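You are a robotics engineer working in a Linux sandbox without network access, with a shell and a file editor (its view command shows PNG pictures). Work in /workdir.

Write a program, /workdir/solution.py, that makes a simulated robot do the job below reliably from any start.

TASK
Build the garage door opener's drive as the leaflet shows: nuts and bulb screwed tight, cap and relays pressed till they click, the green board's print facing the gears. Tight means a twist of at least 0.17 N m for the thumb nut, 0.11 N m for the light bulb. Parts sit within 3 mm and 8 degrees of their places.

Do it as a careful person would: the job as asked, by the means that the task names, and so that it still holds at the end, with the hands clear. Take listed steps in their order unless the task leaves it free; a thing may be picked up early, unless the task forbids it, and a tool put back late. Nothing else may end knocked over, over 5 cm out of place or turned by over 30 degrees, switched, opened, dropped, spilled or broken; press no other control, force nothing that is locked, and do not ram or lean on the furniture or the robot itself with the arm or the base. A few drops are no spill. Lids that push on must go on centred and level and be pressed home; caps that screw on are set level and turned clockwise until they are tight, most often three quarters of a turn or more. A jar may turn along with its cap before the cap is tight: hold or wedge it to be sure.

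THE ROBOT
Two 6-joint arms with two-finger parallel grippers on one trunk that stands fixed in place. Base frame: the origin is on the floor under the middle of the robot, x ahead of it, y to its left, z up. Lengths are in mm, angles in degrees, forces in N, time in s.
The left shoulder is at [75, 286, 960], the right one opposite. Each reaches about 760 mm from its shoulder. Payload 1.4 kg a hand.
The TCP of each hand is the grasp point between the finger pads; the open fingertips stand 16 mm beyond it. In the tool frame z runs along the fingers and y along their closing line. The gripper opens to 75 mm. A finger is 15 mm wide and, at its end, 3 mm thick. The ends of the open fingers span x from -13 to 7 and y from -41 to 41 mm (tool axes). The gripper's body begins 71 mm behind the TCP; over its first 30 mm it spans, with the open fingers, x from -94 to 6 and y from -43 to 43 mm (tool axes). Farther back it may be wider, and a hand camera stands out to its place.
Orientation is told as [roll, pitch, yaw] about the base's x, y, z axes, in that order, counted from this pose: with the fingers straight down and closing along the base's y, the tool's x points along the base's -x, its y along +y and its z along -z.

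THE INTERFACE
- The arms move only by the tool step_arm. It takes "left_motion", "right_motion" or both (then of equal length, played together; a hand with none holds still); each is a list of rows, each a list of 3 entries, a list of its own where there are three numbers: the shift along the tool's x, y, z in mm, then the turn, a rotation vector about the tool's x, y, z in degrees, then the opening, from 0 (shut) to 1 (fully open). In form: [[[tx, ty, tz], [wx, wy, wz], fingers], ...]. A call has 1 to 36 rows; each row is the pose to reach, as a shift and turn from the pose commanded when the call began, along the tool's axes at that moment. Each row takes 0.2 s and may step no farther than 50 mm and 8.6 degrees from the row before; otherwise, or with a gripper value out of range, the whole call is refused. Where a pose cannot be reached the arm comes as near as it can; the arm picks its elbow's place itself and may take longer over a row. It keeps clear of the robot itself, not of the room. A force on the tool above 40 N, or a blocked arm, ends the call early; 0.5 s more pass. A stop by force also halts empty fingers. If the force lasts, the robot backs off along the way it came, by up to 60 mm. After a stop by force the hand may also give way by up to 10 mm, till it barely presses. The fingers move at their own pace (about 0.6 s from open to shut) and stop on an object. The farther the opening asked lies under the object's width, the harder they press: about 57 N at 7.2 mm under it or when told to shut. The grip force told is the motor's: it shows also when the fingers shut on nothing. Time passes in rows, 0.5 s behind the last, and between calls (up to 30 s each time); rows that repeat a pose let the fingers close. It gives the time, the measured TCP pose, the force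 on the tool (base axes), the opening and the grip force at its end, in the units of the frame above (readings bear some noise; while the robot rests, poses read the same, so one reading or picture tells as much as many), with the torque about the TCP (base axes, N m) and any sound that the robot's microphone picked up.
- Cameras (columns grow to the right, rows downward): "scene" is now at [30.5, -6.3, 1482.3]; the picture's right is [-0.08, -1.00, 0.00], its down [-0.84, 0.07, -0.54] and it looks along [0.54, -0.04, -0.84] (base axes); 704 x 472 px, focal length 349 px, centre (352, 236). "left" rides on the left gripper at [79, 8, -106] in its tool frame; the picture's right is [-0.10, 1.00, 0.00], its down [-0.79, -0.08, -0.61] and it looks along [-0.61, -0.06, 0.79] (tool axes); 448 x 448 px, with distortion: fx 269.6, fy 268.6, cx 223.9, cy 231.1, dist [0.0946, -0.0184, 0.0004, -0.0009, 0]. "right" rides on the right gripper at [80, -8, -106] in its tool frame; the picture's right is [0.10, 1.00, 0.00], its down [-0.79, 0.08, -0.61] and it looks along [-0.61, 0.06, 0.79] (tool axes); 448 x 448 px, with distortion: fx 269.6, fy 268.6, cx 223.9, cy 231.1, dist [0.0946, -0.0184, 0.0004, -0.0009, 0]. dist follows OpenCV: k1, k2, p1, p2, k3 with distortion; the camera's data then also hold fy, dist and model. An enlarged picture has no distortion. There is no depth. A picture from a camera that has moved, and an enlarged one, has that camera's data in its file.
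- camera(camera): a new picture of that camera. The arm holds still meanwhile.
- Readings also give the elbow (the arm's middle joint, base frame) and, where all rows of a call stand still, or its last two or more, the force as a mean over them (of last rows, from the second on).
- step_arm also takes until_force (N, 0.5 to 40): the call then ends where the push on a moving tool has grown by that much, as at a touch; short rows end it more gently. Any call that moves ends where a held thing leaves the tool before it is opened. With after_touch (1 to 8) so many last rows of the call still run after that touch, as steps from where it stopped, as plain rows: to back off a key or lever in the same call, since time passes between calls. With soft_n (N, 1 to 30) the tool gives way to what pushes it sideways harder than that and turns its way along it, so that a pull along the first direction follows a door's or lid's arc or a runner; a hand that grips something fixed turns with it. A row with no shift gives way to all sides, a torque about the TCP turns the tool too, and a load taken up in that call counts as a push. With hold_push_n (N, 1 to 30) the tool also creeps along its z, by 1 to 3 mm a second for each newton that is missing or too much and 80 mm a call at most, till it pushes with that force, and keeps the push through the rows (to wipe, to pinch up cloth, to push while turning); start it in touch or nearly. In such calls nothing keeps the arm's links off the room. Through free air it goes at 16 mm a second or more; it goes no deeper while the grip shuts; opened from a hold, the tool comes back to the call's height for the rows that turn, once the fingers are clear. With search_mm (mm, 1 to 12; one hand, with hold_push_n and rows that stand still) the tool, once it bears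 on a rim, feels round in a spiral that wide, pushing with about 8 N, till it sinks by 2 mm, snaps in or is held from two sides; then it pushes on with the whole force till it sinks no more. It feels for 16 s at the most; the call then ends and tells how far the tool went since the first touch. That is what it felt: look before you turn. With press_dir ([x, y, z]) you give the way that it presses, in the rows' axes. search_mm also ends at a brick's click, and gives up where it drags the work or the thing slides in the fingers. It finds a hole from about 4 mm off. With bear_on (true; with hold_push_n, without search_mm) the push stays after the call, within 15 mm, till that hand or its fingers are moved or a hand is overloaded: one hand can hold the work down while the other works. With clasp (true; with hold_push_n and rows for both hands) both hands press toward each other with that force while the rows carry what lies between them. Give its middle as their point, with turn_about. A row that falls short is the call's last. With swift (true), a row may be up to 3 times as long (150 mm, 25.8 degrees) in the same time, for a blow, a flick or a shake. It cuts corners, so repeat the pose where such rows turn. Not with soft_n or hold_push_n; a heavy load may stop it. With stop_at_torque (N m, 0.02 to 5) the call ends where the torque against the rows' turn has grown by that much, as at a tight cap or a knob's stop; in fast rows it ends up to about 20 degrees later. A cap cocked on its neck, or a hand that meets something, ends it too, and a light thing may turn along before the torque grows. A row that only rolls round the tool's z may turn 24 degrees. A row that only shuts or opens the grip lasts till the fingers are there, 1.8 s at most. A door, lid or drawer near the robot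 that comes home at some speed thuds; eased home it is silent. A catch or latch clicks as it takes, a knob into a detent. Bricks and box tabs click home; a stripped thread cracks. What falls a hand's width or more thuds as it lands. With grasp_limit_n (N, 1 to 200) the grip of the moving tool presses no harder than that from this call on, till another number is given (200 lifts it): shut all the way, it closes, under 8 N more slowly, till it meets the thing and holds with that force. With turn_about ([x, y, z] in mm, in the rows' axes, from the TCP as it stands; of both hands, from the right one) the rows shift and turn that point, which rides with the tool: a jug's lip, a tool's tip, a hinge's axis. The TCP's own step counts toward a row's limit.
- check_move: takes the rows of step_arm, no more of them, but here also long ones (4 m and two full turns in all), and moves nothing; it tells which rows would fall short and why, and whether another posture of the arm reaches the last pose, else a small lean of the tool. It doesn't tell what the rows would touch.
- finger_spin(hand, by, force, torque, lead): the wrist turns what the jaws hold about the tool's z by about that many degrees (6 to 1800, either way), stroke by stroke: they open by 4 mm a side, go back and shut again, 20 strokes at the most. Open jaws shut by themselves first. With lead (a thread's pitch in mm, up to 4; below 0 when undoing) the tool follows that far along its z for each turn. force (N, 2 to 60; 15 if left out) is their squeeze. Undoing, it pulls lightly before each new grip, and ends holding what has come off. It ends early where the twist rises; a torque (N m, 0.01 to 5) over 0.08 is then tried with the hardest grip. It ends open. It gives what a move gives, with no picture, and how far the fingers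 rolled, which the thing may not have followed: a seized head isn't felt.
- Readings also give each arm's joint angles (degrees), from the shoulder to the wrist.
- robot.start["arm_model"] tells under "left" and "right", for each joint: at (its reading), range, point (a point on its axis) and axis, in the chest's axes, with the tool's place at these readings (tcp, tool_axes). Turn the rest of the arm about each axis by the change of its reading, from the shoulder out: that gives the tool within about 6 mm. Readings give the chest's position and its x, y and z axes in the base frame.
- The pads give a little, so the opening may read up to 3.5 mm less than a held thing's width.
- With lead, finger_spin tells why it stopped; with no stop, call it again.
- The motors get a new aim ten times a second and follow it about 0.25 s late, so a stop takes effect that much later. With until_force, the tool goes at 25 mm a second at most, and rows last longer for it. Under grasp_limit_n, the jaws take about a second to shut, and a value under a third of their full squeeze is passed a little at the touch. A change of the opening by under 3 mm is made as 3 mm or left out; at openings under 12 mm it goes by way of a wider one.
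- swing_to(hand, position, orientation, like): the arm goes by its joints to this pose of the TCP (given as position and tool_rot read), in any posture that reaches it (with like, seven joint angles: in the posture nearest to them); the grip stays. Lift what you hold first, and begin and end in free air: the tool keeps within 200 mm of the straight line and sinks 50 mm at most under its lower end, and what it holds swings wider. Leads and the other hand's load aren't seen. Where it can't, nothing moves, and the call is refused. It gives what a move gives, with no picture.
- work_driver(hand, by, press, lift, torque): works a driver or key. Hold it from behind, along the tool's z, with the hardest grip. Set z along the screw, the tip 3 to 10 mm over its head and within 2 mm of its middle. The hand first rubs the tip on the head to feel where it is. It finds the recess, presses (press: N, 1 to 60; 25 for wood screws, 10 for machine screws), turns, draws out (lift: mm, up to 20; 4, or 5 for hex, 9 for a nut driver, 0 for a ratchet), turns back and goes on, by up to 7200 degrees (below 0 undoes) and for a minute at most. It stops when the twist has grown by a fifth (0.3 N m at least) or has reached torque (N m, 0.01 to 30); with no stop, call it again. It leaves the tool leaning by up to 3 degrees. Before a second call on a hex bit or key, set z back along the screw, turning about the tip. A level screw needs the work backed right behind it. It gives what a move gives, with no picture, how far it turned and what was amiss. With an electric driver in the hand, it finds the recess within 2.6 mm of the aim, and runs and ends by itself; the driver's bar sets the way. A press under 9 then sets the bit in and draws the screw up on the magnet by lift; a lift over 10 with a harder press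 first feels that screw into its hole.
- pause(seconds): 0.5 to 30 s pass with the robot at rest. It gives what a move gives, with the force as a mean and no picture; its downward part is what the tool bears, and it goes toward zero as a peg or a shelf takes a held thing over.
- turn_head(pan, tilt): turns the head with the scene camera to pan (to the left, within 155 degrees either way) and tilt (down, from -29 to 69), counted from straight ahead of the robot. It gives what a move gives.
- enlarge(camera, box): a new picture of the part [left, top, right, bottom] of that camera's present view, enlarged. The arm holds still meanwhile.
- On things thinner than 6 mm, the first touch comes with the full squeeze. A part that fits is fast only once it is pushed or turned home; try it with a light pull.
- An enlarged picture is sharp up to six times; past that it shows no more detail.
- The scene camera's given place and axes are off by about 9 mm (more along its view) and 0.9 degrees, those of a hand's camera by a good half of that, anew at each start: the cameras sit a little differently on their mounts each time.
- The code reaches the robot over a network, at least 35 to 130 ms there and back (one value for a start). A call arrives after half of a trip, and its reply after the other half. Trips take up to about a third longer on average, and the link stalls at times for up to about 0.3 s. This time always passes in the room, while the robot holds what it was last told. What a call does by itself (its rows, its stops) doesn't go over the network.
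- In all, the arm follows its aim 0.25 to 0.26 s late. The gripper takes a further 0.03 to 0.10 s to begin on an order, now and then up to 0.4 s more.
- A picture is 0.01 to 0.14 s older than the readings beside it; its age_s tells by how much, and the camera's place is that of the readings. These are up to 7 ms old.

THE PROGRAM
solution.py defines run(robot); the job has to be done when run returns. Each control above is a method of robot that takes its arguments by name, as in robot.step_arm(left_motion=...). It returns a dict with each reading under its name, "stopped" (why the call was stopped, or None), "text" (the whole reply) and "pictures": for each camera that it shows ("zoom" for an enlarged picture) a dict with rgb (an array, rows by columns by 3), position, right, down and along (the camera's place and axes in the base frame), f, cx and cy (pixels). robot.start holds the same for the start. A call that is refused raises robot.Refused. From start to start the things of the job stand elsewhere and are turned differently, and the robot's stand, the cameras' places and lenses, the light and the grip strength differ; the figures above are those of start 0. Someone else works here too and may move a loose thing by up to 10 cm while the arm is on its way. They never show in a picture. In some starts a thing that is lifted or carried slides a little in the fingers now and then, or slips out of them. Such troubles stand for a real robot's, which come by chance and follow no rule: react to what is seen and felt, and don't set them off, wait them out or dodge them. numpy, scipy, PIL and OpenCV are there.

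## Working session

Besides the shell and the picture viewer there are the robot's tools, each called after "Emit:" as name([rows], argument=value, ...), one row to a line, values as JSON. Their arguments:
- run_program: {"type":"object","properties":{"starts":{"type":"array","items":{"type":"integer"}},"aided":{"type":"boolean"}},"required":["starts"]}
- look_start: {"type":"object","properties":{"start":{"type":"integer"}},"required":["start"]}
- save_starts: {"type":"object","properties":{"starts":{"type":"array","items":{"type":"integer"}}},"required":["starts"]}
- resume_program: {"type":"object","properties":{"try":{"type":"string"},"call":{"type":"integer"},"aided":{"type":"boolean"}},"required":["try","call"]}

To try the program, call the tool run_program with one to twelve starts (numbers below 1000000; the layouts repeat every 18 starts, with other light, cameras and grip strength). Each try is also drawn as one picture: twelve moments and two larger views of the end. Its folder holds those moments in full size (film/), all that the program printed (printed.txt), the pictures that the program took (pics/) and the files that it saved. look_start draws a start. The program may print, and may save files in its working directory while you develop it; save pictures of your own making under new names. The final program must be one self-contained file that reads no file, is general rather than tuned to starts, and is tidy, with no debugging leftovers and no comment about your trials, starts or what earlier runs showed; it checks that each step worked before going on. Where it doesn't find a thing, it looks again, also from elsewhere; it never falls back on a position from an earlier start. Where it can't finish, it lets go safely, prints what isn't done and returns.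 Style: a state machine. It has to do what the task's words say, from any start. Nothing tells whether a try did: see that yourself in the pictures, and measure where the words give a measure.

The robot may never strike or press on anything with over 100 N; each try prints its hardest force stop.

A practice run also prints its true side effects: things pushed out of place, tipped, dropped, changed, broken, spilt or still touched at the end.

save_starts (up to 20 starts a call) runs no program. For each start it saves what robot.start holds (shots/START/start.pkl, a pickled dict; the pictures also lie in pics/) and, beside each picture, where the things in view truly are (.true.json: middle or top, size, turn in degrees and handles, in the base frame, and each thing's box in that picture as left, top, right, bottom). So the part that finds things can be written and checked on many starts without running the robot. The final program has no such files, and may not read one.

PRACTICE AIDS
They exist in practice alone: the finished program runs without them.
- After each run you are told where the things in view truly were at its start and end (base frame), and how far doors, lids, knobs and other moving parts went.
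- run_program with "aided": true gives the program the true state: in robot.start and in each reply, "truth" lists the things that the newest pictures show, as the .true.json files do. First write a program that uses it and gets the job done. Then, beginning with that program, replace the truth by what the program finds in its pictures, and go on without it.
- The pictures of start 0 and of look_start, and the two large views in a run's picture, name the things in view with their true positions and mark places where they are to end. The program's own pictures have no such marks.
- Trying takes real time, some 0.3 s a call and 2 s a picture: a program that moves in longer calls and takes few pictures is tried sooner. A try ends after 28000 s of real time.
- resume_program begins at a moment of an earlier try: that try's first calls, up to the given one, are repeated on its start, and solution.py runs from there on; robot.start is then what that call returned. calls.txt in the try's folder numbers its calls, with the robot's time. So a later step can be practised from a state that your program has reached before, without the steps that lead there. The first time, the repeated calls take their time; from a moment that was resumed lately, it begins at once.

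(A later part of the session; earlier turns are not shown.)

```bash
cd /workdir; cat src/c_vision.py src/d_things.py
```

```text
# ---------------------------------------------------------------------------------------------
# Vision: shapes are matched to the edges in pictures
# ---------------------------------------------------------------------------------------------
CHANNELS = np.array([[0.33, 0.34, 0.33], [0.7, -0.7, 0], [0.3, 0.3, -0.6]], np.float32)


class View:
    """A picture without distortion, the camera's pose T, and what may stand in the way."""

    def __init__(self, picture, steady=True):
        self.rgb, self.steady = np.asarray(picture['rgb']), steady
        self.f, self.centre = picture['f'], np.array([picture['cx'], picture['cy']]) - 0.5
        along = unit(picture['along'])
        right = unit(cross(picture['down'], along))
        self.T = pose(np.c_[right, cross(along, right), along], picture['position'])
        self.soft = cv2.GaussianBlur(cv2.transform(self.rgb.astype(np.float32), CHANNELS), (0, 0), 0.7)
        self.free = np.ones(self.rgb.shape[:2], np.uint8)
        self.glare = cv2.erode(np.uint8(self.rgb.min(2) > 244), np.ones((5, 5), np.uint8))
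        self.fields = {}

    def project(self, points):
        local = (points - self.T[:3, 3]) @ self.T[:3, :3]
        return local[..., :2] / np.maximum(local[..., 2:], 1) * self.f + self.centre

    def ray(self, uv):
        uv = (np.asarray(uv, float) - self.centre) / self.f
        return unit(np.concatenate([uv, np.ones_like(uv[..., :1])], -1) @ self.T[:3, :3].T)

    def on_level(self, uv, z):
        ray = self.ray(uv)
        return self.T[:3, 3] + ray * ((z - self.T[2, 3]) / np.minimum(ray[..., 2:], -0.05))

    def shows(self, uv, border=3):
        inside = np.all((uv > border) & (uv < np.array(self.free.shape[::-1]) - 1 - border), 1)
        inside[inside] = self.free[uv[inside, 1].astype(int), uv[inside, 0].astype(int)] > 0
        return inside

    def scale(self, point):
        """Pixels for each millimetre at that point."""
        return self.f / max((point - self.T[:3, 3]) @ self.T[:3, 2], 20)

    def sample(self, image, points):
        """An image of this view's size, read where a grid of points shows."""
        uv = self.project(points).astype(np.float32)
        return cv2.remap(image, uv[..., 0], uv[..., 1], cv2.INTER_LINEAR)

    def pixels(self):
        return np.dstack(np.indices(self.free.shape)[::-1])

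    def silhouette(self, shape, X, grow=0):
        mask = np.zeros_like(self.free)
        for points in shape.hulls():
            corners = np.rint(self.project(apply(X, points)).clip(-9999, 9999)).astype(np.int32)
            cv2.fillConvexPoly(mask, cv2.convexHull(corners), 1)
        return cv2.dilate(mask, np.ones((2 * grow + 1, 2 * grow + 1), np.uint8))

    def tones(self):
        """Logarithms of red over green, of green over blue, and of the brightness."""
        r, g, b = np.moveaxis(np.log(cv2.GaussianBlur(self.rgb.astype(np.float32), (0, 0), 0.8) + 8), 2, 0)
        return np.dstack([r - g, g - b, (r + g + b) / 3])

    def colours(self, wood):
        """Masks of the parts' colours, judged against the hue of the bench's wood."""
        tones = self.tones()
        a, b, light = np.moveaxis(tones - np.r_[wood, np.percentile(tones[..., 2], 70)].astype(np.float32), 2, 0)
        yellow = (b - 1.8 * a > 0.33) & (a > -0.25) & (b > 0.05)
        red, green, blue = a - b > 0.55, (a < -0.3) & (b > -0.15), b < -0.55
        grey = (b < -0.14) & ~(red | green | blue)
        return dict(yellow=yellow, red=red, green=green, blue=blue, light=grey & (light > -0.65),
                    dark=grey & (light < -0.6), orange=(a + b > 0.3 - 0.25 * light) & (b > 0.12) & ~yellow)

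    def edge_field(self, blur):
        """Edge directions as doubled angles, so that parallel edges add up and crossing ones cancel."""
        if blur not in self.fields:
            gx, gy = (cv2.Sobel(self.soft, cv2.CV_32F, *order, scale=1 / 8) for order in ((1, 0), (0, 1)))
            xx, yy, xy = (gx * gx).sum(2), (gy * gy).sum(2), (gx * gy).sum(2)
            faint = (0.035 * (self.soft[..., 0] + 40)) ** 2
            field = np.dstack([xx - yy, 2 * xy]) * (self.free / (xx + yy + faint))[..., None]
            self.fields[blur] = cv2.GaussianBlur(field, (0, 0), blur) * np.float32(np.sqrt(1 + blur ** 2 / 1.5))
        return self.fields[blur]

    def edges_across(self, uv, normal, reach):
        """The offsets and strengths of the four best edges along each normal."""
        steps = np.arange(-reach - 2, reach + 3, dtype=np.float32)
        strip = 0
        for side in (-1.3, 0, 1.3):
            x = uv[:, :1] + steps * normal[:, :1] + side * normal[:, 1:]
            y = uv[:, 1:] + steps * normal[:, 1:] - side * normal[:, :1]
            strip = strip + cv2.remap(self.soft, x.astype(np.float32), y.astype(np.float32), cv2.INTER_LINEAR,
                                      borderMode=cv2.BORDER_REPLICATE) / 3
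        slope = np.sqrt(np.sum((strip[:, 2:] - strip[:, :-2]) ** 2, 2)) / 2
        before, here, after = slope[:, :-2], slope[:, 1:-1], slope[:, 2:]
        offset = steps[2:-2] + 0.5 * (after - before) / np.maximum(2 * here - before - after, 1e-6)
        faint = 0.03 * (strip[:, 2:-2, 0] + 40)
        strength = np.where((here > before) & (here >= after), here ** 2 / (here ** 2 + faint ** 2), 0)
        best = np.argsort(-strength * (1 + here / 500), 1)[:, :4]
        return np.clip(np.take_along_axis(offset, best, 1), -99, 99), np.take_along_axis(strength, best, 1)


def seen_edges(shape, X, view, others=(), most=900):
    """Which samples of the shape's outline the view shows, with their pixels, normals and weights."""
    eye = apply(inv(X), view.T[:3, 3])
    rows = shape.outline(eye)
    points = apply(X, rows[:, :3])
    uv = view.project(points)
    keep = np.flatnonzero(view.shows(uv) & (rows[:, 6] > 0) & ((points - view.T[:3, 3]) @ view.T[:3, 2] > 20))
    if len(keep) > 2 * most:
        keep = keep[(np.arange(2 * most) * 0.6180339 % 1 * len(keep)).astype(int)]
    keep = keep[~shape.hides(rows[keep, :3], eye)]
    for other, T in others:
        back = inv(T)
        keep = keep[~other.hides(apply(back, points[keep]), apply(back, view.T[:3, 3]), 0.3)]
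    tangent = unit(view.project(points[keep] + 0.1 * rows[keep, 3:6] @ X[:3, :3].T) - uv[keep])
    return keep, uv[keep], tangent[:, ::-1] * (1, -1), rows[keep, 6]


def best_shift(view, uv, normal, weight, reach, blur=2.0):
    """The shift in pixels that lays these edge samples best on the picture's edges, and its score."""
    if len(uv) < 10:
        return np.zeros(2), 0.0
    low = np.floor(uv.min(0)).astype(int)
    at = np.rint(uv).astype(int) - low
    stencil = np.zeros((at[:, 1].max() + 1, at[:, 0].max() + 1, 2), np.float32)
    np.add.at(stencil, (at[:, 1], at[:, 0]), weight[:, None] * np.c_[
        normal[:, 0] ** 2 - normal[:, 1] ** 2, 2 * normal[:, 0] * normal[:, 1]])
    field = cv2.copyMakeBorder(view.edge_field(blur), *[reach] * 4, cv2.BORDER_CONSTANT)
    field = field[low[1]:low[1] + stencil.shape[0] + 2 * reach, low[0]:low[0] + stencil.shape[1] + 2 * reach]
    scores = cv2.matchTemplate(field, stencil, cv2.TM_CCORR) / weight.sum()
    _, score, _, where = cv2.minMaxLoc(scores)
    return np.array(where, float) - reach, score


class Match:
    """A fitted pose X, the share of the outline that was found, and the fit's information matrix."""

    def __init__(self, X, score=0.0, count=0, information=np.zeros((6, 6))):
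        self.X, self.score, self.count, self.information = X, score, count, information

    @property
    def evidence(self):
        """Of two poses of one shape in one view, the likelier explains more edges."""
        return (self.score - 0.25) * self.count ** 0.5


def pick_edges(offsets, strengths, moved, width):
    """Each sample's miss to its likeliest edge, and how far that edge is to be trusted."""
    miss = offsets - moved[:, None]
    likely = strengths * np.exp(-0.5 * (miss / width) ** 2)
    best = np.argmax(likely, 1)[:, None]
    return np.take_along_axis(miss, best, 1)[:, 0], np.take_along_axis(likely, best, 1)[:, 0]


def fit(shape, X, views, prior, stiffness, reaches=(10, 5, 3), others=()):
    """Refines the pose X of a shape in one or more views, held toward a prior pose."""
    match = Match(X)
    for reach in reaches:
        slopes, offsets, strengths, weights = [], [], [], []
        for view in views:
            keep, uv, normal, weight = seen_edges(shape, X, view, others)
            if len(keep) < 6:
                continue
            points = apply(X, shape.outline(apply(inv(X), view.T[:3, 3]))[keep, :3])
            local = (points - view.T[:3, 3]) @ view.T[:3, :3]
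            pull = np.c_[normal, -np.sum(normal * local[:, :2], 1) / local[:, 2]] * (view.f / local[:, 2:])
            pull = pull @ view.T[:3, :3].T
            slopes.append(np.c_[pull, cross(points - X[:3, 3], pull) * DEG])
            found = view.edges_across(uv, normal, reach)
            dazzled = view.glare[uv[:, 1].astype(int), uv[:, 0].astype(int)]
            offsets.append(found[0]), strengths.append(found[1]), weights.append(weight * (1 - 0.85 * dazzled))
        if not slopes:
            return match
        J, offsets, strengths, weights = map(np.concatenate, (slopes, offsets, strengths, weights))
        share = min(1.0, 60 * len(slopes) / weights.sum())
        step, back = np.zeros(6), difference(prior, X)
        for width in np.array([0.6, 0.5, 0.4, 0.3, 0.25, 0.25]) * reach:
            miss, trust = pick_edges(offsets, strengths, J @ step, width)
            w = trust * weights * share / (0.6 * width) ** 2
            information = J.T @ (J * w[:, None])
            step += np.linalg.solve(information + stiffness, J.T @ (w * miss) + stiffness @ (back - step))
        X = nudged(X, step)
        trust = pick_edges(offsets, strengths, J @ step, 1.2)[1]
        match = Match(X, trust @ weights / weights.sum(), weights.sum(), information)
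    return match


def roughly(shape, poses, view, reach, others=(), turning=False):
    """Scores and poses, the best first, after moving each by up to reach pixels onto the picture's edges.
    They slide along the bench in the scene camera, and else shift or turn across the line of sight."""
    tried = []
    for X in poses:
        _, uv, normal, weight = seen_edges(shape, X, view, others, 900 if len(poses) < 6 else 250)
        shift, score = best_shift(view, uv, normal, weight, int(reach))
        if score > 0:
            ends = uv.mean(0) + [0 * shift, shift]
            if view.steady:
                X = shifted(X, np.subtract(*view.on_level(ends[::-1], X[2, 3])))
            elif turning:
                X = turned(X, arc(*view.ray(ends)), view.T[:3, 3])
            else:
                X = shifted(X, view.T[:3, :2] @ shift / view.scale(X[:3, 3]))
            tried.append((score, X))
    return sorted(tried, key=lambda entry: -entry[0])


def search(shape, poses, view, stiffness, reach, others=(), best=3, turning=False, reaches=(10, 7, 5, 3)):
    """Fits, the best first, of a shape that lies in about one of these poses."""
    matches = [fit(shape, X, [view], X, stiffness, reaches, others)
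               for _, X in roughly(shape, poses, view, reach, others, turning)[:best]]
    return sorted(matches, key=lambda match: -match.score) or [Match(poses[0])]


def polished(shape, match, view, stiffness, shifts, others=()):
    """The best of the fits that start from a match and from these shifts of it."""
    starts = [shifted(match.X, shift) for shift in shifts]
    return max([match] + [fit(shape, X, [view], X, stiffness, (5, 4, 3), others) for X in starts], key=lambda m: m.score)


def peaks(mask, size, count):
    """The pixels around which most of a mask lies, for things of about this size."""
    density = cv2.GaussianBlur(mask.astype(np.float32), (0, 0), size / 3)
    found = []
    for _ in range(count):
        _, most, _, where = cv2.minMaxLoc(density)
        if most < 0.12:
            break
        found.append((most, np.array(where, float)))
        cv2.circle(density, where, int(size), 0, -1)
    return found


def line_contrast(view, middle, along, across):
    """How sharply a thin line or step shows within a millimetre of this stretch."""
    image, best = np.log(view.rgb.astype(np.float32) + 8), 0.0
    a, b = (grid[..., None] for grid in np.meshgrid(np.arange(-2, 2.01, 0.1), np.linspace(-1, 1, 100)))
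    for skew in np.linspace(-0.06, 0.06, 5) * norm(along):
        red, green, _ = view.sample(image, middle + b * along + (a + skew * b) * across).mean(0).T
        profile = np.c_[(red + green) / 2, 2 * (red - green)]
        best = max(best, norm(profile[7:-7] - (profile[4:-10] + profile[10:-4]) / 2).max())
    return best
# ---------------------------------------------------------------------------------------------
# The kit. Parts have their origin in the middle of their underside; the chassis has it on the
# bench, with x toward the motor and y toward the board
# ---------------------------------------------------------------------------------------------
FLOOR = 6.8
BOSS, STUB, CUP, SOCKET = (-45.0, -4.9), (-45.1, -51.8), (26.1, -52.1), (-99.1, 60.5)
STUDS, RELAY_SOCKETS = [(-89.2, -4.8), (-1.0, -4.9)], [(72.15, -52.3), (106.15, -52.3)]
GUIDES = [(-54.2, 72.3), (4.3, 72.3)]
TRAY_TOP = 12.0


def chassis_shape():
    shape = Shape(2.5).box((-125, -85, 0), (125, 85, FLOOR), 0)
    for side in (-1, 1):
        shape.path([(-122, 85 * side, FLOOR), (122, 85 * side, FLOOR)], 0.5)
        shape.box((124 * side - 1, -85, 0), (124 * side + 1, 85, 13.6), 0)
        shape.path([(125 * side, -85, 13.6), (125 * side, 85, 13.6)], 0.4)
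    shape.path([(-113.4, -75, 7), (-63.2, -75, 7), (-63.2, -48.9, 7), (-113.4, -48.9, 7)], 0.7, closed=True)
    motor = [(31.9, 30.7, 0.6), (31.9, 44.2, 0), (36, 44.2, 0.6), (36, 96.6, 0.6), (31.9, 96.6, 0), (31.9, 110.1, 0.6)]
    shape.lathe(motor, (0, 34.9, 46.3), EX).box((44.7, 10.4, FLOOR), (96, 54.2, 20), 0.4)
    shape.spacing = 1.5
    shape.lathe([(4.4, -24, 0), (4.4, 30.7, 0)], (0, 34.9, 46.3), EX).tube((-64, 34.9, 46.3), 38, 9.5, 0, EX)
    shape.box((-75.9, 27.9, FLOOR), (-69.3, 41, 54.6), 0.7)
    for at, outer, inner, top in ((BOSS, 14.86, 9.96, 24.2), (CUP, 20.8, 18, 25.8), (SOCKET, 17, 13.4, 35.15)):
        shape.lathe([(outer, FLOOR, 1), (outer, top, 1)], (*at, 0), bore=inner).ring((*at, top), inner)
    for at in STUDS:
        shape.lathe([(3.9, FLOOR, 1), (3.9, 95.8, 0), (2.9, 97, 1)], (*at, 0))
    shape.lathe([(6.9, FLOOR, 1), (6.9, 39.5, 1), (3.85, 39.5, 0), (3.85, 62.7, 0), (2.8, 63.9, 1)], (*STUB, 0))
    for x, y in RELAY_SOCKETS:
        shape.box((x - 13.66, y - 16.6, FLOOR), (x + 13.66, y + 16.6, 14.2), 0.7)
        for side in (-1, 1):
            shape.box((x + 12.08 * side - 1.58, y - 13.5, 12), (x + 12.08 * side + 1.58, y + 13.5, 21.6), 0)
            shape.box((x - 10.5, y + 15.05 * side - 1.55, 12), (x + 10.5, y + 15.05 * side + 1.55, 21.6), 0)
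            shape.path([(x + 13.66 * side, y - 13.5, 21.6), (x + 13.66 * side, y + 13.5, 21.6)])
            shape.path([(x - 10.5, y + 16.6 * side, 21.6), (x + 10.5, y + 16.6 * side, 21.6)])
    for x, y in GUIDES:
        shape.box((x - 4.1, y - 4.1, FLOOR), (x + 4.1, y + 4.1, 32.6), 0.6)
    return shape


def tray_shape(side, slab=True, holders=True):
    """A tray's slab with the blocks that parts rest on, its holders, or both."""
    shape = Shape(4)
    if slab:
        shape.box((-110, -120, 0), (110, 120, TRAY_TOP), 0.6)
        for x in (-62, -18) if side == 'left' else ():
            shape.box((x - 5, -18, TRAY_TOP), (x + 5, 18, 21), 0)
    shape.spacing = 2
    if holders and side == 'left':
        shape.lathe([(13, TRAY_TOP, 0.5), (13, 29, 0.5)], (-72, 84, 0), bore=6.5)
        for x in (0.5, 72.5):
            shape.lathe([(4.6, TRAY_TOP, 0), (4.6, 21.3, 1)], (x, -84.5, 0))
    elif holders:
        shape.lathe([(20.7, TRAY_TOP, 0.5), (20.7, 27.8, 1)], (78.4, 84.6, 0), bore=14)
        for x, y in itertools.product((-27.2, 27.2), (79.9, 88.6)):
            shape.box((x - 4.6, y - 2.4, TRAY_TOP), (x + 4.6, y + 2.4, 36), 0.3)
    return shape


CHASSIS = chassis_shape()
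LEAFLET = Shape(6).box((-214, 0, 0), (214, 3, 303), 0).path(
    [(-214, 0, 0), (214, 0, 0), (214, 0, 303), (-214, 0, 303)], closed=True)
LEAFLET_LEAN = turns(0, -31)
GRIP_POINT = np.array([-0.5, 0.0, 9.0])


def tilts(*rings):
    """Orientations with the axis tilted: each ring gives a tilt and in how many directions."""
    return [rot(level(360 * k / count) * tilt) for tilt, count in rings for k in range(count)]


def yawed(step, span, *faces):
    return [turns(2, yaw) @ face for yaw in np.arange(0, span, step) for face in faces or [np.eye(3)]]


EITHER_END = tilts((0, 1), (180, 1))
LEANING = tilts((24, 8), (44, 12), (70, 12), (110, 12), (150, 10))


class Kind:
    """A kind of part. It may rest on a flat surface or lean on something. A grip is its azimuth, the width
    there, its point or height on the axis, and a cost. The part fits its place after any turn by spin, and its
    edges repeat after a turn by pitch."""
    face = EZ

    def __init__(self, name, colour, count, shape, grips, rests=EITHER_END, leans=LEANING, spin=15, pitch=0,
                 reversible=False, squeeze=200):
        self.name, self.colour, self.count, self.shape, self.grips = name, colour, count, shape, grips
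        self.rests, self.leans, self.pitch, self.reversible, self.squeeze = rests, leans, pitch, reversible, squeeze
        self.round = spin < 90
        self.spins = self.spin(np.arange(0, 360, spin))
        skin = np.concatenate(list(shape.hulls()))
        self.height, self.width = skin[:, 2].max(), 2 * norm(skin[:, :2]).max()
        self.middle = EZ * self.height / 2
        self.flip = pose(turns(0, 180), 2 * self.middle)
        self.skin = shape.edges[::max(1, len(shape.edges) // 120), :3]

    @staticmethod
    def spin(degrees):
        return pose(turns(2, degrees))

    def at(self, R, middle):
        """The pose with this orientation and this middle."""
        return pose(R, middle - R @ self.middle)

    def oriented(self, view, X):
        """A fitted pose, turned over where the outline alone leaves that open."""
        return X @ self.flip if self.reversible and X[2, 2] < 0 else X

    def sightings(self, poses, view, stiffness, reach, others):
        """Like search, also trying the teeth at other turns."""
        reaches = (10, 7, 5, 3) if view.steady else (16, 11, 7, 5, 3)
        matches = search(self.shape, poses, view, stiffness, reach, others, best=4, reaches=reaches)
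        if self.pitch:
            poses = [match.X @ self.spin(self.pitch * k / 4) for match in matches[:2] for k in range(4)]
            matches += search(self.shape, poses, view, stiffness, 4, others, reaches=reaches[-4:])
        return sorted(matches, key=lambda match: -match.evidence)


class Board(Kind):
    """The printed side is told by the pieces on it that are not green."""
    face = EY
    PIECES = np.array([[(x, -7.6, z) for x in (11, 14, 17) for z in (12, 15, 18)]])
    PLAIN = np.array([[(x, -0.8, z) for x in (-12, -4, 4) for z in (35.5, 37.5, 39.5)]])

    def oriented(self, view, X):
        eye = unit(apply(inv(X), view.T[:3, 3]) - self.middle)
        if abs(eye[1]) < 0.2:
            return X
        facing, redness = X @ self.spin(180 * (eye[1] > 0)), view.tones()[..., 0].copy()
        pieces, plain = (np.median(view.sample(redness, apply(facing, grid))) for grid in (self.PIECES, self.PLAIN))
        return facing @ self.spin(180 * (pieces - plain < 0.15))


class Relay(Kind):
    """The top is told by the rim of its label, which only a hand's camera shows."""
    LABEL = np.array([6.5, 9.0])

    def oriented(self, view, X):
        if view.steady:
            return X
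        facing = X if apply(inv(X), view.T[:3, 3])[2] > self.middle[2] else X @ self.flip
        top, axes = apply(facing, 2 * self.middle), facing[:3, :2].T
        rims = [line_contrast(view, top + side * self.LABEL[k] * axes[k], (self.LABEL[1 - k] - 2) * axes[1 - k], axes[k])
                for k in (0, 1) for side in (-1, 1)]
        debug('label', np.sort(rims) * 100)
        return facing if sorted(rims)[1] > 0.028 else facing @ self.flip


def turned_part(profile, bore=0.0, mouths=(), spacing=1.2):
    shape = Shape(spacing).lathe(profile, bore=bore)
    for radius, height in mouths:
        shape.ring(height * EZ, radius)
    return shape


def gear_shape(count, root, tip, rim, hub, height, bore):
    hub = turned_part([(hub, rim, 0.6), (hub, height, 1)], bore, [(bore + 0.1, 0), (bore + 0.1, height)])
    return hub.teeth(count, root, tip, 0, rim, bore)


def plate_shape():
    shape = Shape(1.5).box((-59, -16, 0), (59, 16, 5))
    for (x, radius), z in itertools.product(((-44.1, 4.7), (0, 10), (44.1, 4.7)), (0, 5)):
        shape.ring((x, 0, z), radius)
    return shape


def board_shape():
    shape = Shape(1.5).box((-30, -0.8, 0), (30, 0.8, 56))
    shape.box((7, -7.6, 7.5), (21, -0.8, 21.2), 0.8).box((-19, -3.5, 9), (3, -0.8, 19), 0.4)
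    shape.box((-19, -2.5, 24.7), (-9, -0.8, 31.6), 0.4).tube((12.8, -0.8, 28.6), 4, 3.6, 0, -EY)
    shape.path([(-14.4, -0.9, 49.4), (-14.4, -0.9, 42.5), (-9.4, -0.9, 42.5)])
    return shape.path([(6.3, -0.9, 49.4), (6.3, -0.9, 42.5)])


def bulb_shape():
    neck = [(9, 0, 0.7), (11.8, 3, 0), (11.8, 21.4, 0.7), (12.65, 22.4, 0), (15.55, 32, 0), (19.05, 41, 0)]
    return turned_part(neck, spacing=1.5).ball(52, 22, -30)


BUSHING = Kind(
    'bushing', 'orange', 2,
    turned_part([(9, 0, 1), (9.5, 0.5, 0.5), (9.5, 12.5, 0.6), (13, 12.5, 1), (13, 16.6, 0.5), (12.5, 17.1, 1)], 6.5,
                [(7.15, 0), (7.35, 17.1)]),
    [(0, 26, 16, 0), (0, 26, 18.5, 1), (0, 19, 2, 1), (0, 19, -0.5, 2)], EITHER_END + tilts((74, 18)))
SHAFT = Kind(
    'shaft', 'light', 1,
    turned_part([(4.9, 0, 1.5), (6, 1.1, 0.5), (6, 20.4, 0.5), (9, 20.4, 1), (9, 30.4, 1), (6, 30.4, 1), (6, 102.5, 1),
                 (4.45, 104, 1.5)], spacing=1.5),
    [(0, 12, 80, 0), (0, 12, 94, 0.5), (0, 12, 48, 1)], tilts((0, 1), (92, 36)), tilts((6, 4), (82, 24)))
DRIVE_GEAR = Kind(
    'drive gear', 'light', 1, gear_shape(32, 26.1, 29, 14.1, 12.5, 28.1, 6.4),
    [(0, 25, 26.5, 0), (0, 25, 28.5, 1), (0, 58, 3, 4)], leans=tilts((19, 12), (90, 12), (145, 12)), pitch=11.25)
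LIMIT_GEAR = Kind(
    'limit gear', 'orange', 1, gear_shape(18, 14.1, 17, 10, 8.5, 21.8, 4.25),
    [(0, 17, 22.5, 0), (0, 34, 11, 3), (0, 34, 1, 4)], pitch=20)
SPROCKET = Kind(
    'sprocket', 'dark', 1, gear_shape(8, 14.1, 20, 4.1, 10.8, 16, 6.55), [(0, 21.6, 17, 0), (0, 40, -1, 6)], pitch=45)
SPACER = Kind(
    'spacer', 'dark', 2, turned_part([(8.15, 0, 1), (8.15, 70, 1)], 4.4, [(4.4, 0), (4.4, 70)], 1.5),
    [(0, 16.2, 60, 0), (0, 16.2, 45, 1), (0, 16.2, 20, 2)], tilts((0, 1), (90, 30)), tilts((78, 24)), reversible=True)
PLATE = Kind(
    'plate', 'blue', 1, plate_shape(), [(0, 32, 5, 0), (0, 32, 7, 1), (0, 32, (-42, 0, 5), 8), (0, 32, (42, 0, 5), 8)], yawed(7.5, 180), yawed(15, 360, turns(1, 7)),
    spin=180, reversible=True)
NUT = Kind(
    'thumb nut', 'light', 2,
    turned_part([(8, 0, 1), (8, 4, 0.6)], 4.3, [(5, 0), (4.6, 14)]).teeth(24, 11.5, 12.5, 4, 14, 4.3, pointed=True),
    [(0, 25, 12.5, 0), (0, 25, 16, 1.5), (0, 25, 3, 1.5)], EITHER_END + tilts((90, 18)), pitch=15)
CAP = Kind(
    'cap', 'red', 1, turned_part([(10, 0, 1), (10, 9, 0.5), (10, 11.5, 1), (8, 13.55, 1)], mouths=[(6.3, 0)]),
    [(0, 20, 13, 0), (0, 20, 15.5, 1.5), (0, 20, 1, 0.5), (0, 20, -2, 2)], EITHER_END + tilts((90, 18)))
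BOARD = Board(
    'board', 'green', 1, board_shape(), 
    [(azimuth, 60, height, cost) for azimuth in (90, 270) for height, cost in ((47, 0), (36, 1), (15, 3))]
    + [(azimuth, 1.6, (x, 0, 50), 2 + abs(x) / 10) for azimuth in (0, 180) for x in (-18, 0, 18)],
    yawed(12, 360), yawed(20, 360, turns(0, -90)), spin=360)
CAPACITOR = Kind(
    'capacitor', 'light', 1,
    turned_part([(17, 0, 1), (17, 57.7, 0.7), (15.7, 57.7, 0), (15.7, 59.1, 1)], spacing=1.5).tube((0, 0, 59.1), 9.9, 0.1, widest=8),
    [(0, 34, 48, 0), (0, 34, 32, 0.5), (0, 34, 16, 1)], tilts((0, 1), (90, 30)), tilts((20, 8), (74, 20), (106, 20)))
RELAY = Relay(
    'relay', 'yellow', 2, Shape().box((-9.75, -12.8, 0), (9.75, 12.8, 29.6)),
    [(azimuth, width, height, cost) for azimuth, width in ((0, 26), (90, 20))
     for height, cost in ((23, 0), (28, 1), (7, 0.5), (2, 1.5))],
    yawed(15, 180, turns(1, 90), turns(0, 90), np.eye(3)),
    yawed(20, 360, turns(1, 66), turns(0, 25) @ turns(1, 90)), spin=180)
BULB = Kind(
    'bulb', 'light', 1, bulb_shape(), [(0, 44, 52, 0), (0, 23.6, 11, 2)], tilts((0, 1), (79, 30)),
    tilts((10, 5), (66, 16), (92, 16)), squeeze=25)
KINDS = [PLATE, BOARD, RELAY, CAP, LIMIT_GEAR, BUSHING, DRIVE_GEAR, BULB, CAPACITOR, SPACER, SPROCKET, SHAFT, NUT]


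class Step:
    """A part and its seat in the chassis. The fit is close from entry mm over the seat on, and from clear mm
    up the part can move sideways. One that is pressed or screwed home first comes to rest at most so high."""

    def __init__(self, name, kind, at, height, entry, clear=0.0, rest=0.0, click=False, twist=0.0):
        self.name, self.kind, self.seat = name, kind, pose(at=(*at, height))
        self.entry, self.clear, self.rest, self.click, self.twist = entry, max(clear, entry), rest, click, twist


STEPS = [
    Step('lower bushing', BUSHING, BOSS, 12.0, 12.3),
    Step('shaft', SHAFT, BOSS, 8.8, 20.4),
    Step('limit gear', LIMIT_GEAR, STUB, 39.7, 24.2),
    Step('drive gear', DRIVE_GEAR, BOSS, 39.5, 73.3),
    Step('first spacer', SPACER, STUDS[0], FLOOR, 90.2),
    Step('second spacer', SPACER, STUDS[1], FLOOR, 90.2),
    Step('plate', PLATE, BOSS, 76.8, 20.2, clear=36.0),
    Step('upper bushing', BUSHING, BOSS, 69.3, 43.5),
    Step('first thumb nut', NUT, STUDS[0], 81.8, 15.2, rest=9.0, twist=0.17),
    Step('second thumb nut', NUT, STUDS[1], 81.8, 15.2, rest=9.0, twist=0.17),
    Step('sprocket', SPROCKET, BOSS, 86.4, 26.4),
    Step('cap', CAP, BOSS, 102.5, 10.3, rest=5.0, click=True),
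    Step('board', BOARD, np.mean(GUIDES, 0), FLOOR, 25.8),
    Step('capacitor', CAPACITOR, CUP, FLOOR, 19.0),
    Step('first relay', RELAY, RELAY_SOCKETS[0], 14.2, 7.4, rest=2.0, click=True),
    Step('second relay', RELAY, RELAY_SOCKETS[1], 14.2, 7.4, rest=2.0, click=True),
    Step('bulb', BULB, SOCKET, 15.0, 20.2, rest=12.0, twist=0.11),
]


# ---------------------------------------------------------------------------------------------
# The hand, in the tool's axes
# ---------------------------------------------------------------------------------------------
FULLY_OPEN = 75.0
FINGER = np.array([  # z, the back edge's x, and how far the inner and outer face lie beyond the pad
    (16, -4, 0.5, 2.5), (14.5, -6.3, 0.15, 2.75), (-13, -30.2, 1.1, 7.8), (-45, -56, 3, 21.3), (-65, -72, 3, 27.5)])
FINGER_FRONT = 6.5


def finger_section(z):
    return [np.interp(-z, -FINGER[:, 0], column) for column in FINGER[:, 1:].T]


def finger_outline():
    """Edges of the open fingers as the hand's camera sees them."""
    shape = Shape(1.0)
    for side in (-1, 1):
        def corners(*points):
            return [(x, side * (FULLY_OPEN / 2 + y), z) for x, y, z in points]
        shape.path(corners(*[(FINGER_FRONT, outer, z) for z, _, _, outer in FINGER[1:]]))
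        shape.path(corners((-6.3, 0.15, 14.5), (-36.75, 1.4, -20.5)))
        shape.path(corners((5, 0.75, 16), (-4, 0.55, 16)), 3)
        shape.path(corners((FINGER_FRONT, 0.3, 0), (FINGER_FRONT, 3.05, -45)), 0.3)
    return shape


def finger_solids(gap):
    """What hides things from the hand's camera."""
    shape = Shape().box((-100, -70, -100), (8, 70, -60), 0)
    levels = [16.5, 9, 0, -12, -26, -42, -60]
    for side, (far, near) in itertools.product((-1, 1), zip(levels, levels[1:])):
        back, _, outer = finger_section(near)
        low, high = sorted([side * (gap / 2 + 0.6), side * (gap / 2 + outer + 1)])
        shape.box((back - 0.5, low, near), (FINGER_FRONT + 0.5, high, far), 0)
    return shape


def hand_spheres(gap):
    """Spheres that cover fingers, gripper, camera and wrist: rows of x, y, z and radius."""
    rows = [(x, y, -88, 22) for x in (-76, -44, -12) for y in (-40, 0, 40)]
    rows += [(-44, 0, -130, 45), (-44, 0, -180, 45), (-44, 0, -240, 52), (84, 0, -112, 26), (45, 0, -125, 18)]
    for side, z in itertools.product((-1, 1), (14.5, 10, 4.5, -2, -10, -20, -33, -48, -63)):
        back, inner, outer = finger_section(z)
        radius = max(1.5, (outer - inner) / 2)
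        count = int(np.clip((FINGER_FRONT - back) / (2.2 * radius), 3, 5))
        for x in np.linspace(back + 0.8 * radius, FINGER_FRONT - 0.8 * radius, count):
            rows.append((x, side * (gap / 2 + inner + radius), z, radius))
    return np.array(rows)
```

```bash
cd /workdir; cat src/e_arm.py src/f_world.py
```

```text
# ---------------------------------------------------------------------------------------------
# Arms: geometry, what the pictures teach about the hand's true place, and soft, sticky joints
# ---------------------------------------------------------------------------------------------
JOINTS = [0, 1, 3, 4, 5, 6]                                   # of the seven readings
STRAIGHT = np.array([0, 0, 0, 0, 90, 0])
STIFFNESS = np.array([80.0, 80, 80, 18, 14, 8]) * DEG         # N m for each degree
FRICTION = np.array([0.25, 0.72, 0.25, 0.25, 0.2, 0.25])      # degrees by which a moving joint trails


class Linkage:
    """Where an arm's joint readings put its tool, and the other way round. Works on arrays."""

    def __init__(self, start, side):
        model = start['arm_model'][side]
        chest = pose(np.array(start['chest axes']).T, start['chest position'])
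        self.mirror = np.where([1, 0, 0, 0, 1, 1], -np.sign(model['axis'][0][2]), 1)
        point, q = apply(chest, model['point']), self.angles(model['at'])
        self.limits = np.sort([self.angles(ends) for ends in np.transpose(model['range'])], 0)
        self.base = np.r_[point[0, :2], point[1, 2]]
        self.shoulder = norm(point[1] - self.base)
        self.upper, self.fore = norm(point[3] - point[1]), norm(point[4] - point[3])
        self.kink = q[1] + q[2] - angle(point[4] - point[3], EZ)
        self.wrist = (point[5] - point[4]) @ turns(2, -q[0]) @ turns(1, q[1:4].sum()) @ EZ
        self.tcp = apply(inv(self.hub(q)), apply(chest, model['tcp']))

    def angles(self, readings):
        """The six joint angles, counted the same way round on both arms."""
        return (np.array(readings)[JOINTS] - STRAIGHT) * self.mirror + STRAIGHT

    def joint_places(self, q):
        """The shoulder, the elbow and the two wrist joints."""
        pitch = np.cumsum(q[..., 1:4], -1) - (0, self.kink, 0)
        links = np.array([self.upper, self.fore, self.wrist])
        zero = np.zeros_like(q[..., :1])
        out = self.shoulder + np.cumsum(np.concatenate([zero, links * np.sin(pitch * DEG)], -1), -1)
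        up = np.cumsum(np.concatenate([zero, links * np.cos(pitch * DEG)], -1), -1)
        return self.base + np.stack([out * np.cos(q[..., :1] * DEG), -out * np.sin(q[..., :1] * DEG), up], -1)

    def hub(self, q):
        R = turns(2, -q[..., 0]) @ turns(1, q[..., 1:4].sum(-1) - 180) @ turns(0, q[..., 4] - 90)
        return pose(R @ turns(2, q[..., 5]) @ FINGERS_DOWN, self.joint_places(q)[..., 3, :])

    def forward(self, q):
        return self.hub(q) @ pose(at=self.tcp)

    def inverse(self, T):
        """The joint angles for tool poses; out of reach, the elbow's angle is not a number."""
        hub = (T @ pose(at=-self.tcp))[..., :3, 3] - self.base
        bearing = heading(hub)
        M = turns(2, -bearing) @ T[..., :3, :3] @ FINGERS_DOWN
        pitch = 180 + np.arctan2(M[..., 0, 2], M[..., 2, 2]) / DEG
        out = norm(hub[..., :2]) - self.shoulder - self.wrist * np.sin(pitch * DEG)
        up = hub[..., 2] - self.wrist * np.cos(pitch * DEG)
        cosine = (out ** 2 + up ** 2 - self.upper ** 2 - self.fore ** 2) / (2 * self.upper * self.fore)
        bend = np.arccos(np.where(abs(cosine) <= 1, cosine, np.nan))
        lift = np.arctan2(out, up) - np.arctan2(self.fore * np.sin(bend), self.upper + self.fore * cosine)
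        lift, elbow = lift / DEG, bend / DEG + self.kink
        return np.stack([-bearing, lift, elbow, pitch - lift - elbow, 90 - np.arcsin(M[..., 1, 2].clip(-1, 1)) / DEG,
                         np.arctan2(M[..., 1, 0], M[..., 1, 1]) / DEG], -1)

    def slack(self, q):
        """How many degrees a posture is from a joint's end, a straight or folded elbow, or a folded wrist."""
        low, high = self.limits + [(0, 0, self.kink + 12, 0, 10, 0), (0, 0, -24, 0, -10, 0)]
        return np.nan_to_num(np.minimum(q - low, high - q).min(-1), nan=-99)

    def jacobian(self, q):
        """The tool's nudge for a degree of each joint, in columns."""
        return difference(self.forward(q + 0.01 * np.eye(6)), self.forward(q)).T / 0.01


class Calibration:
    """Where the fingers truly are: joint offsets, a shift of the base and a nudge of the tool, fitted to
    sightings, and what is left over near the newest one."""
    DOUBT = np.r_[1.5, 1.5, 1.5, 3, 3, 3, 12, 12, 12, 4, 4, 4, 1, 1, 1]
    NOISE = spread(1.2, 0.3)

    def __init__(self, linkage):
        self.linkage = linkage
        self.errors = np.zeros(15)
        self.sightings = []
        self.near, self.rest = np.zeros(6), np.zeros(6)

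    def modelled(self, q, errors):
        return shifted(self.linkage.forward(q + errors[:6]), errors[6:9]) @ pose(rot(errors[12:]), errors[9:12])

    def leftover(self, q):
        return self.rest * np.exp(-0.5 * (norm(q - self.near)[..., None] / 30) ** 2)

    def tool(self, q):
        return self.modelled(q + self.leftover(q), self.errors)

    def modelled_joints(self, T):
        T = shifted(T, -self.errors[6:9]) @ inv(pose(rot(self.errors[12:]), self.errors[9:12]))
        return self.linkage.inverse(T) - self.errors[:6]

    def joints(self, T):
        q = self.modelled_joints(T)
        return q - self.leftover(q)

    def learn(self, q, T, information):
        """Takes in that the tool was seen at T while the joints read q."""
        weight = information - information @ np.linalg.solve(information + self.NOISE, information)
        self.sightings = [s for s in self.sightings if norm(s[0] - q) > 8][-60:] + [(q, T, weight)]
        Q, seen, W = map(np.array, zip(*self.sightings))
        for _ in range(3):
            here = self.modelled(Q, self.errors)
            miss = difference(seen, here)
            J = np.stack([difference(self.modelled(Q, self.errors + d), here) for d in 0.01 * np.eye(15)], -1) / 0.01
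            trust = 1 / (1 + np.einsum('ni,nij,nj->n', miss, W, miss) / 30)
            JW = np.swapaxes(J, 1, 2) @ W * (trust / trust.max())[:, None, None]
            self.errors += np.linalg.solve((JW @ J).sum(0) + np.diag(self.DOUBT ** -2),
                                           (JW @ miss[..., None]).sum(0)[:, 0] - self.errors / self.DOUBT ** 2)
        here = self.modelled(q, self.errors)
        local = np.linalg.solve(information + self.NOISE, information @ difference(T, here))
        self.near, self.rest = q, np.nan_to_num(self.modelled_joints(nudged(here, local)) - q)
# ---------------------------------------------------------------------------------------------
# The bench as the scene camera shows it
# ---------------------------------------------------------------------------------------------
GREYS = ('light', 'dark')
AROUND = np.array([level(bearing) for bearing in range(0, 360, 45)])


class Trouble(Exception):
    """A step did not work out as it should."""


class Thing:
    def __init__(self, shape, X, kind=None):
        self.shape, self.X, self.kind = shape, X, kind
        skin = np.concatenate(list(shape.hulls()))
        self.bounds = np.array([skin.min(0) - 3, skin.max(0) + 3])

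    @property
    def middle(self):
        return apply(self.X, self.bounds.mean(0))

    def distance(self, points, beyond):
        """The points' distances, worked out exactly only where they may be under beyond."""
        local = apply(inv(self.X), points)
        found = np.maximum(self.bounds[0] - local, local - self.bounds[1]).max(1)
        near = np.flatnonzero(found < beyond)
        for batch in np.array_split(near, len(near) // 4000 + 1):
            found[batch] = self.shape.distance(local[batch])
        return found


def levelled(X, z):
    """A pose set upright on the level z."""
    return pose(turns(2, heading(X[:3, 0])), (X[0, 3], X[1, 3], z))


def zoom_box(uv, size):
    """The box of a picture's shape and within it that holds these pixels."""
    width = np.clip((np.ptp(uv, axis=0) / size).max(), 1 / 6, 1) * size
    low = np.clip((uv.min(0) + uv.max(0) - width) / 2, 0, size - width)
    return [int(round(value)) for value in np.r_[low, low + width]]


class World:
    HEAD_POSES = [(0, 57), (8, 52), (-8, 62)]
    BENCH = ((330, -480), (700, 480))
    ZONES = dict(left=((290, -20), (740, 620)), right=((290, -620), (770, 30)))

    def __init__(self, robot):
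        self.robot = robot
        self.table = 740.0
        self.chassis = self.leaflet = self.camera = self.wood = None
        self.correction = np.eye(4)
        self.trays, self.holders, self.clutter, self.loose, self.placed = [], [], [], [], {}
        self.views, self.changes, self.mistakes = [], [], []

    def fixtures(self):
        things = [self.chassis, self.leaflet, *self.trays, *self.holders, *self.clutter, *self.placed.values()]
        return [thing for thing in things if thing]

    def things(self, skip=None):
        return [thing for thing in self.fixtures() + self.loose if thing is not skip]

    def seat(self, step):
        return self.chassis.X @ step.seat

    def in_the_way(self, view, point, skip=None):
        """The things that may hide what is around a point, as shapes with poses."""
        line = point - np.outer(np.arange(0, 200, 20), unit(point - view.T[:3, 3]))
        return [(thing.shape, thing.X) for thing in self.things(skip)
                if thing not in self.trays + self.clutter and thing.distance(line, 0).min() < 60]

    def clearance(self, poses, spheres, skip=None, enough=20):
        """For each pose, how far the spheres that ride on it stay from everything."""
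        points = apply(poses, spheres[:, :3]).reshape(-1, 3)
        radii = np.tile(spheres[:, 3], len(poses))
        found = points[:, 2] - self.table
        for thing in self.things(skip):
            found = np.minimum(found, thing.distance(points, radii + enough))
        return (found - radii).reshape(len(poses), len(spheres)).min(1)

    # The scene camera

    def turn_head(self, pan, tilt):
        self.robot.turn_head(pan=pan, tilt=tilt)
        self.camera = View(self.robot.camera(camera='scene')['pictures']['scene'])
        self.correction = np.eye(4)

    def look(self, points):
        """An enlarged picture that holds these points."""
        uv = self.camera.project(apply(inv(self.correction), points))
        box = zoom_box(uv, np.array(self.camera.free.shape[::-1]))
        view = View(self.robot.enlarge(camera='scene', box=box)['pictures']['zoom'])
        view.T = self.correction @ view.T
        return view

    def look_at(self, point, radius):
        return self.look(point + radius * np.r_[np.eye(3), -np.eye(3)])

    def look_over(self, low, high):
        return self.look(np.array(list(itertools.product(*zip(low, high), (self.table, self.table + 90)))))

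    # The fixtures

    def find_chassis(self, overview):
        grey = overview.colours(self.wood)
        ground = overview.on_level(overview.pixels(), self.table + 20)
        grey = (grey['light'] | grey['dark']) & (abs(ground[..., 0] - 490) < 170) & (abs(ground[..., 1]) < 380)
        for _, uv in peaks(grey, 200 * overview.scale(np.array([500, 0, self.table])), 3):
            at = overview.on_level(uv, self.table + 20) - 20 * EZ
            view = self.look_at(at + 20 * EZ, 165)
            poses = [pose(R, at) for R in turns(2, np.arange(0, 360, 8))]
            match = search(CHASSIS, poses, view, spread(25, (2, 2, 6)), 60 * view.scale(at))[0]
            if match.score > 0.4:
                return self.refit_chassis(match.X)
        return None

    def refit_chassis(self, X, stiffness=spread(15, 3)):
        view = self.look(apply(X, list(itertools.product((-135, 135), (-95, 95), (0, 80)))))
        others = [(thing.shape, thing.X) for thing in self.placed.values()]
        match = search(CHASSIS, [X], view, stiffness, 12, others)[0]
        match = fit(CHASSIS, match.X, [view], match.X, stiffness, (5, 3, 3), others)
        debug('chassis', match.score, difference(match.X, X))
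        return match.X if match.score > 0.5 else None

    def follow_chassis(self):
        """Makes sure of where the chassis stands, and moves what is built into it along."""
        along_bench = spread((15, 15, 0.02), (0.005, 0.005, 3))
        X = self.refit_chassis(self.chassis.X, along_bench)
        if X is None:
            X = self.find_chassis(self.look_over(*self.BENCH))
            X = X if X is None else self.refit_chassis(levelled(X, self.table), along_bench)
        if X is None:
            raise Trouble('the chassis is not to be seen')
        move = levelled(X, self.table) @ inv(self.chassis.X)
        if norm(difference(move @ self.chassis.X, self.chassis.X) * (1, 1, 1, 2, 2, 2)) > 1.5:
            for thing in (self.chassis, *self.placed.values()):
                thing.X = move @ thing.X

    def level_on(self, X):
        """Sets the camera's pose right, given that the chassis, seen at X, stands level."""
        self.table = X[2, 3]
        self.chassis = Thing(CHASSIS, levelled(X, self.table))
        self.correction = self.chassis.X @ inv(X) @ self.correction

    def find_leaflet(self):
        view = self.look(np.array([(680, -380, self.table), (680, 380, self.table), (950, 0, self.table + 290)]))
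        poses = [pose(turns(2, yaw) @ LEAFLET_LEAN, (700, y, self.table)) for yaw in (-94, -88, -82) for y in (-90, 0, 90)]
        stiffness = spread((40, 40, 3), (3, 3, 5))
        match = polished(LEAFLET, search(LEAFLET, poses, view, stiffness, 70)[0], view, stiffness, 10 * AROUND)
        self.leaflet = Thing(LEAFLET, match.X) if match.score > 0.4 else None

    def find_tray(self, side, view):
        whole = tray_shape(side)
        outward = EY if side == 'left' else -EY
        poses = [pose(turns(2, yaw), self.chassis.X[:3, 3] + ahead * EX + aside * outward)
                 for yaw in np.arange(-99, -80, 3) for ahead in (-45, 45) for aside in (260, 350)]
        others, stiffness = [(CHASSIS, self.chassis.X)], spread((20, 20, 0.5), (0.05, 0.05, 3))
        match = search(whole, poses, view, stiffness, 55 * view.scale(poses[0][:3, 3]), others)[0]
        view = self.look(apply(match.X, list(itertools.product((-125, 125), (-135, 135), (0, 30)))))
        match = search(whole, [match.X], view, stiffness, 15, others)[0]
        match = polished(whole, match, view, stiffness, 6 * AROUND, others)
        match = fit(whole, match.X, [view], match.X, spread((5, 5, 2), (0.1, 0.1, 1)), (3, 3), others)
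        if match.score > 0.3:
            X = levelled(match.X, match.X[2, 3])
            self.trays.append(Thing(tray_shape(side, holders=False), X))
            self.holders.append(Thing(tray_shape(side, slab=False), X))
        return match.score > 0.3

    def bulky(self, view, mask):
        """Those patches of a mask that are far larger than any part."""
        size = int(70 * view.scale(self.chassis.middle))
        discs = [cv2.getStructuringElement(cv2.MORPH_ELLIPSE, (size + more, size + more)) for more in (0, size // 6)]
        closed = cv2.morphologyEx(np.uint8(mask), cv2.MORPH_CLOSE, np.ones((3, 3)))
        return cv2.dilate(cv2.erode(closed, discs[0]), discs[1]) > 0

    def find_clutter(self):
        """Takes each bulky, coloured thing beside the trays for a heap to keep clear of."""
        view = self.look_over((300, -800), (700, 800))
        colours, ground = view.colours(self.wood), view.on_level(view.pixels(), self.table + 15)
        mask = (colours['blue'] | colours['red'] | colours['green']) & (ground[..., 0] > 280) & (ground[..., 0] < 800)
        count, labels = cv2.connectedComponents(np.uint8(self.bulky(view, mask & ~self.covered(view))))
        for label in range(1, count):
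            low, high = np.percentile(ground[labels == label][:, :2], (0.5, 99.5), 0)
            heap = Shape().box((*low, 0), (*high, 50), 0).box((*low + 30, 0), (*high - 30, 130), 0)
            self.clutter.append(Thing(heap, pose(at=self.table * EZ)))

    def find_fixtures(self):
        overview = self.look_over(*self.BENCH)
        self.wood = np.median(overview.tones()[..., :2], (0, 1))
        X = self.find_chassis(overview)
        if X is None:
            return False
        self.level_on(X)
        self.find_leaflet()
        self.trays, self.holders, self.clutter = [], [], []
        self.find_clutter()
        return all([self.find_tray(side, self.look_over(*zone)) for side, zone in self.ZONES.items()])

    # The loose parts

    def rested(self, kind, X, eye):
        """The pose slid along the line of sight until the part rests on something."""
        ray = unit(apply(X, kind.middle) - eye)
        slides = np.outer(np.arange(-60, 90, 0.75), ray)
        points = (apply(X, kind.skin) + slides[:, None]).reshape(-1, 3)
        gap = points[:, 2] - self.table
        for thing in self.trays + [self.chassis]:
            gap = np.minimum(gap, thing.distance(points, 1))
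        return shifted(X, slides[np.argmax(gap.reshape(len(slides), -1).min(1) < 0)])

    def review(self, afresh):
        """Looks the bench over, notes what has changed, and forgets the parts that lay there."""
        before, self.views = self.views, [self.look_over(*zone) for zone in self.ZONES.values()]
        changes = []
        for old, new in zip(before, self.views):
            change = new.tones() - old.tones()
            change = cv2.medianBlur(np.uint8(norm(change - np.median(change, (0, 1))) > 0.13), 3)
            changes.append((new, change))
            for thing in list(self.loose):
                inside = new.silhouette(thing.shape, thing.X) > 0
                if inside.any() and change[inside].mean() > 0.3:
                    debug('gone', thing.kind.name, change[inside].mean())
                    self.loose.remove(thing)
        self.changes = changes if afresh else self.changes + changes

    def changed(self, view):
        """Where a picture shows places that have looked different of late."""
        ground = view.on_level(view.pixels(), self.table + 20)
        return sum((old.sample(change, ground) for old, change in self.changes), 0 * view.free) > 0

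    def covered(self, view):
        """Where a picture shows the bare chassis, the leaflet, clutter or a known part."""
        things = [thing for thing in self.things() if thing not in [self.chassis] + self.trays + self.holders]
        known = sum((view.silhouette(thing.shape, thing.X, 2) for thing in things), 0 * view.free) > 0
        return known | (view.silhouette(CHASSIS, self.chassis.X, 2) > 0) & ~self.changed(view)

    @staticmethod
    def judge(kind, match, view, colour, covered):
        """How well a fit agrees with the picture's edges and colours."""
        inside = view.silhouette(kind.shape, match.X)
        rim = cv2.dilate(inside, np.ones((9, 9), np.uint8)) > cv2.dilate(inside, np.ones((3, 3), np.uint8))
        inside, colour = inside > 0, colour if kind.colour not in GREYS else colour & ~covered
        if not (inside.any() and rim.any()):
            return 0.0
        return match.score + 0.5 * (min(colour[inside].mean(), 0.8) - colour[rim].mean()) - 0.2 * covered[inside].mean()

    def identify(self, kind, view, middle):
        """The best pose for a part of this kind that shows near a point, and its merit."""
        others, eye, covered = self.in_the_way(view, middle), view.T[:3, 3], self.covered(view)
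        colour = view.colours(self.wood)[kind.colour]
        reach = (8 + 0.4 * max(kind.height, kind.width)) * view.scale(middle)
        found = []
        for orientations, tilt, bonus in ((kind.rests, 0.1, 0.07), (kind.leans, 8, 0)):
            poses = [self.rested(kind, kind.at(R, middle), eye) for R in orientations]
            for match in kind.sightings(poses, view, spread(6, (tilt, tilt, 10)), reach, others):
                found.append((self.judge(kind, match, view, colour, covered) + bonus, match.X))
        merit, X = max(found, key=lambda entry: entry[0])
        X = self.rested(kind, kind.oriented(view, X), eye)
        mistaken = sum(other is kind and norm(at - apply(X, kind.middle)) < 15 for other, at in self.mistakes)
        return merit - 0.12 * mistaken, X

    def unexplained(self, view):
        """Masks of the colours and of the changes on the bench, without whatever is far larger than a part."""
        masks = dict(view.colours(self.wood), changed=self.changed(view))
        ground = view.on_level(view.pixels(), self.table + 20)[..., :2]
        inside = np.any([np.all((ground > low) & (ground < np.add(high, (60, 0))), 2) for low, high in self.ZONES.values()], 0)
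        inside &= ~self.bulky(view, (masks['light'] | masks['dark'] | masks['blue']) & ~masks['changed']) & (view.free > 0)
        return {name: mask & inside for name, mask in masks.items()}

    def seeds(self, kind, views, masks):
        """Points where a part of this kind may be: by a change, by its colour, and tall ones by their edges."""
        by_change, by_colour, by_edges = [], [], []
        for view, mask in zip(views, masks):
            covered, scale = self.covered(view), view.scale(self.chassis.middle)
            size = np.sqrt(kind.width * max(kind.height, kind.width / 3)) * scale
            height = self.table + TRAY_TOP + min(kind.height, kind.width) / 2
            for seeds, patch in ((by_change, mask['changed']), (by_colour, mask[kind.colour])):
                seeds += [(density, view.on_level(uv, height)) for density, uv in peaks(patch & ~covered, size, 6)]
            if kind.height > 60:
                grid = np.array(list(itertools.product(range(335, 770, 90), range(-585, 620, 90), [self.table])))
                poses = pose(at=grid[view.shows(view.project(grid))])
                for score, X in roughly(kind.shape, poses, view, 50 * scale):
                    if covered[view.silhouette(kind.shape, X) > 0].mean() < 0.7:
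                        by_edges.append((score, apply(X, kind.middle)))
        by_change, by_colour, by_edges = (
            [point for _, point in sorted(seeds, key=lambda seed: -seed[0])] for seeds in (by_change, by_colour, by_edges))
        return by_colour[:2] + by_change[:3] + by_edges[:2] + by_colour[2:6] + by_edges[2:4]

    def find_parts(self, wanted, views, look_at):
        """Looks for so many parts of each kind in these pictures, and more closely by the given means."""
        masks, close = [self.unexplained(view) for view in views], []
        for kind in KINDS:
            for _ in range(wanted[kind]):
                found = []
                for point in self.seeds(kind, views, masks):
                    view = next((v for v in close if v.shows(v.project(point[None]), 65 * v.scale(point))[0]), None)
                    if view is None:
                        view = look_at(point, 60)
                        close.append(view)
                    found.append(self.identify(kind, view, point))
                    if found[-1][0] > 0.9:
                        break
                merit, X = max(found, key=lambda entry: entry[0], default=(0, None))
                debug_found(kind, found)
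                if merit > 0.6:
                    self.loose.append(Thing(kind.shape, X, kind))
```

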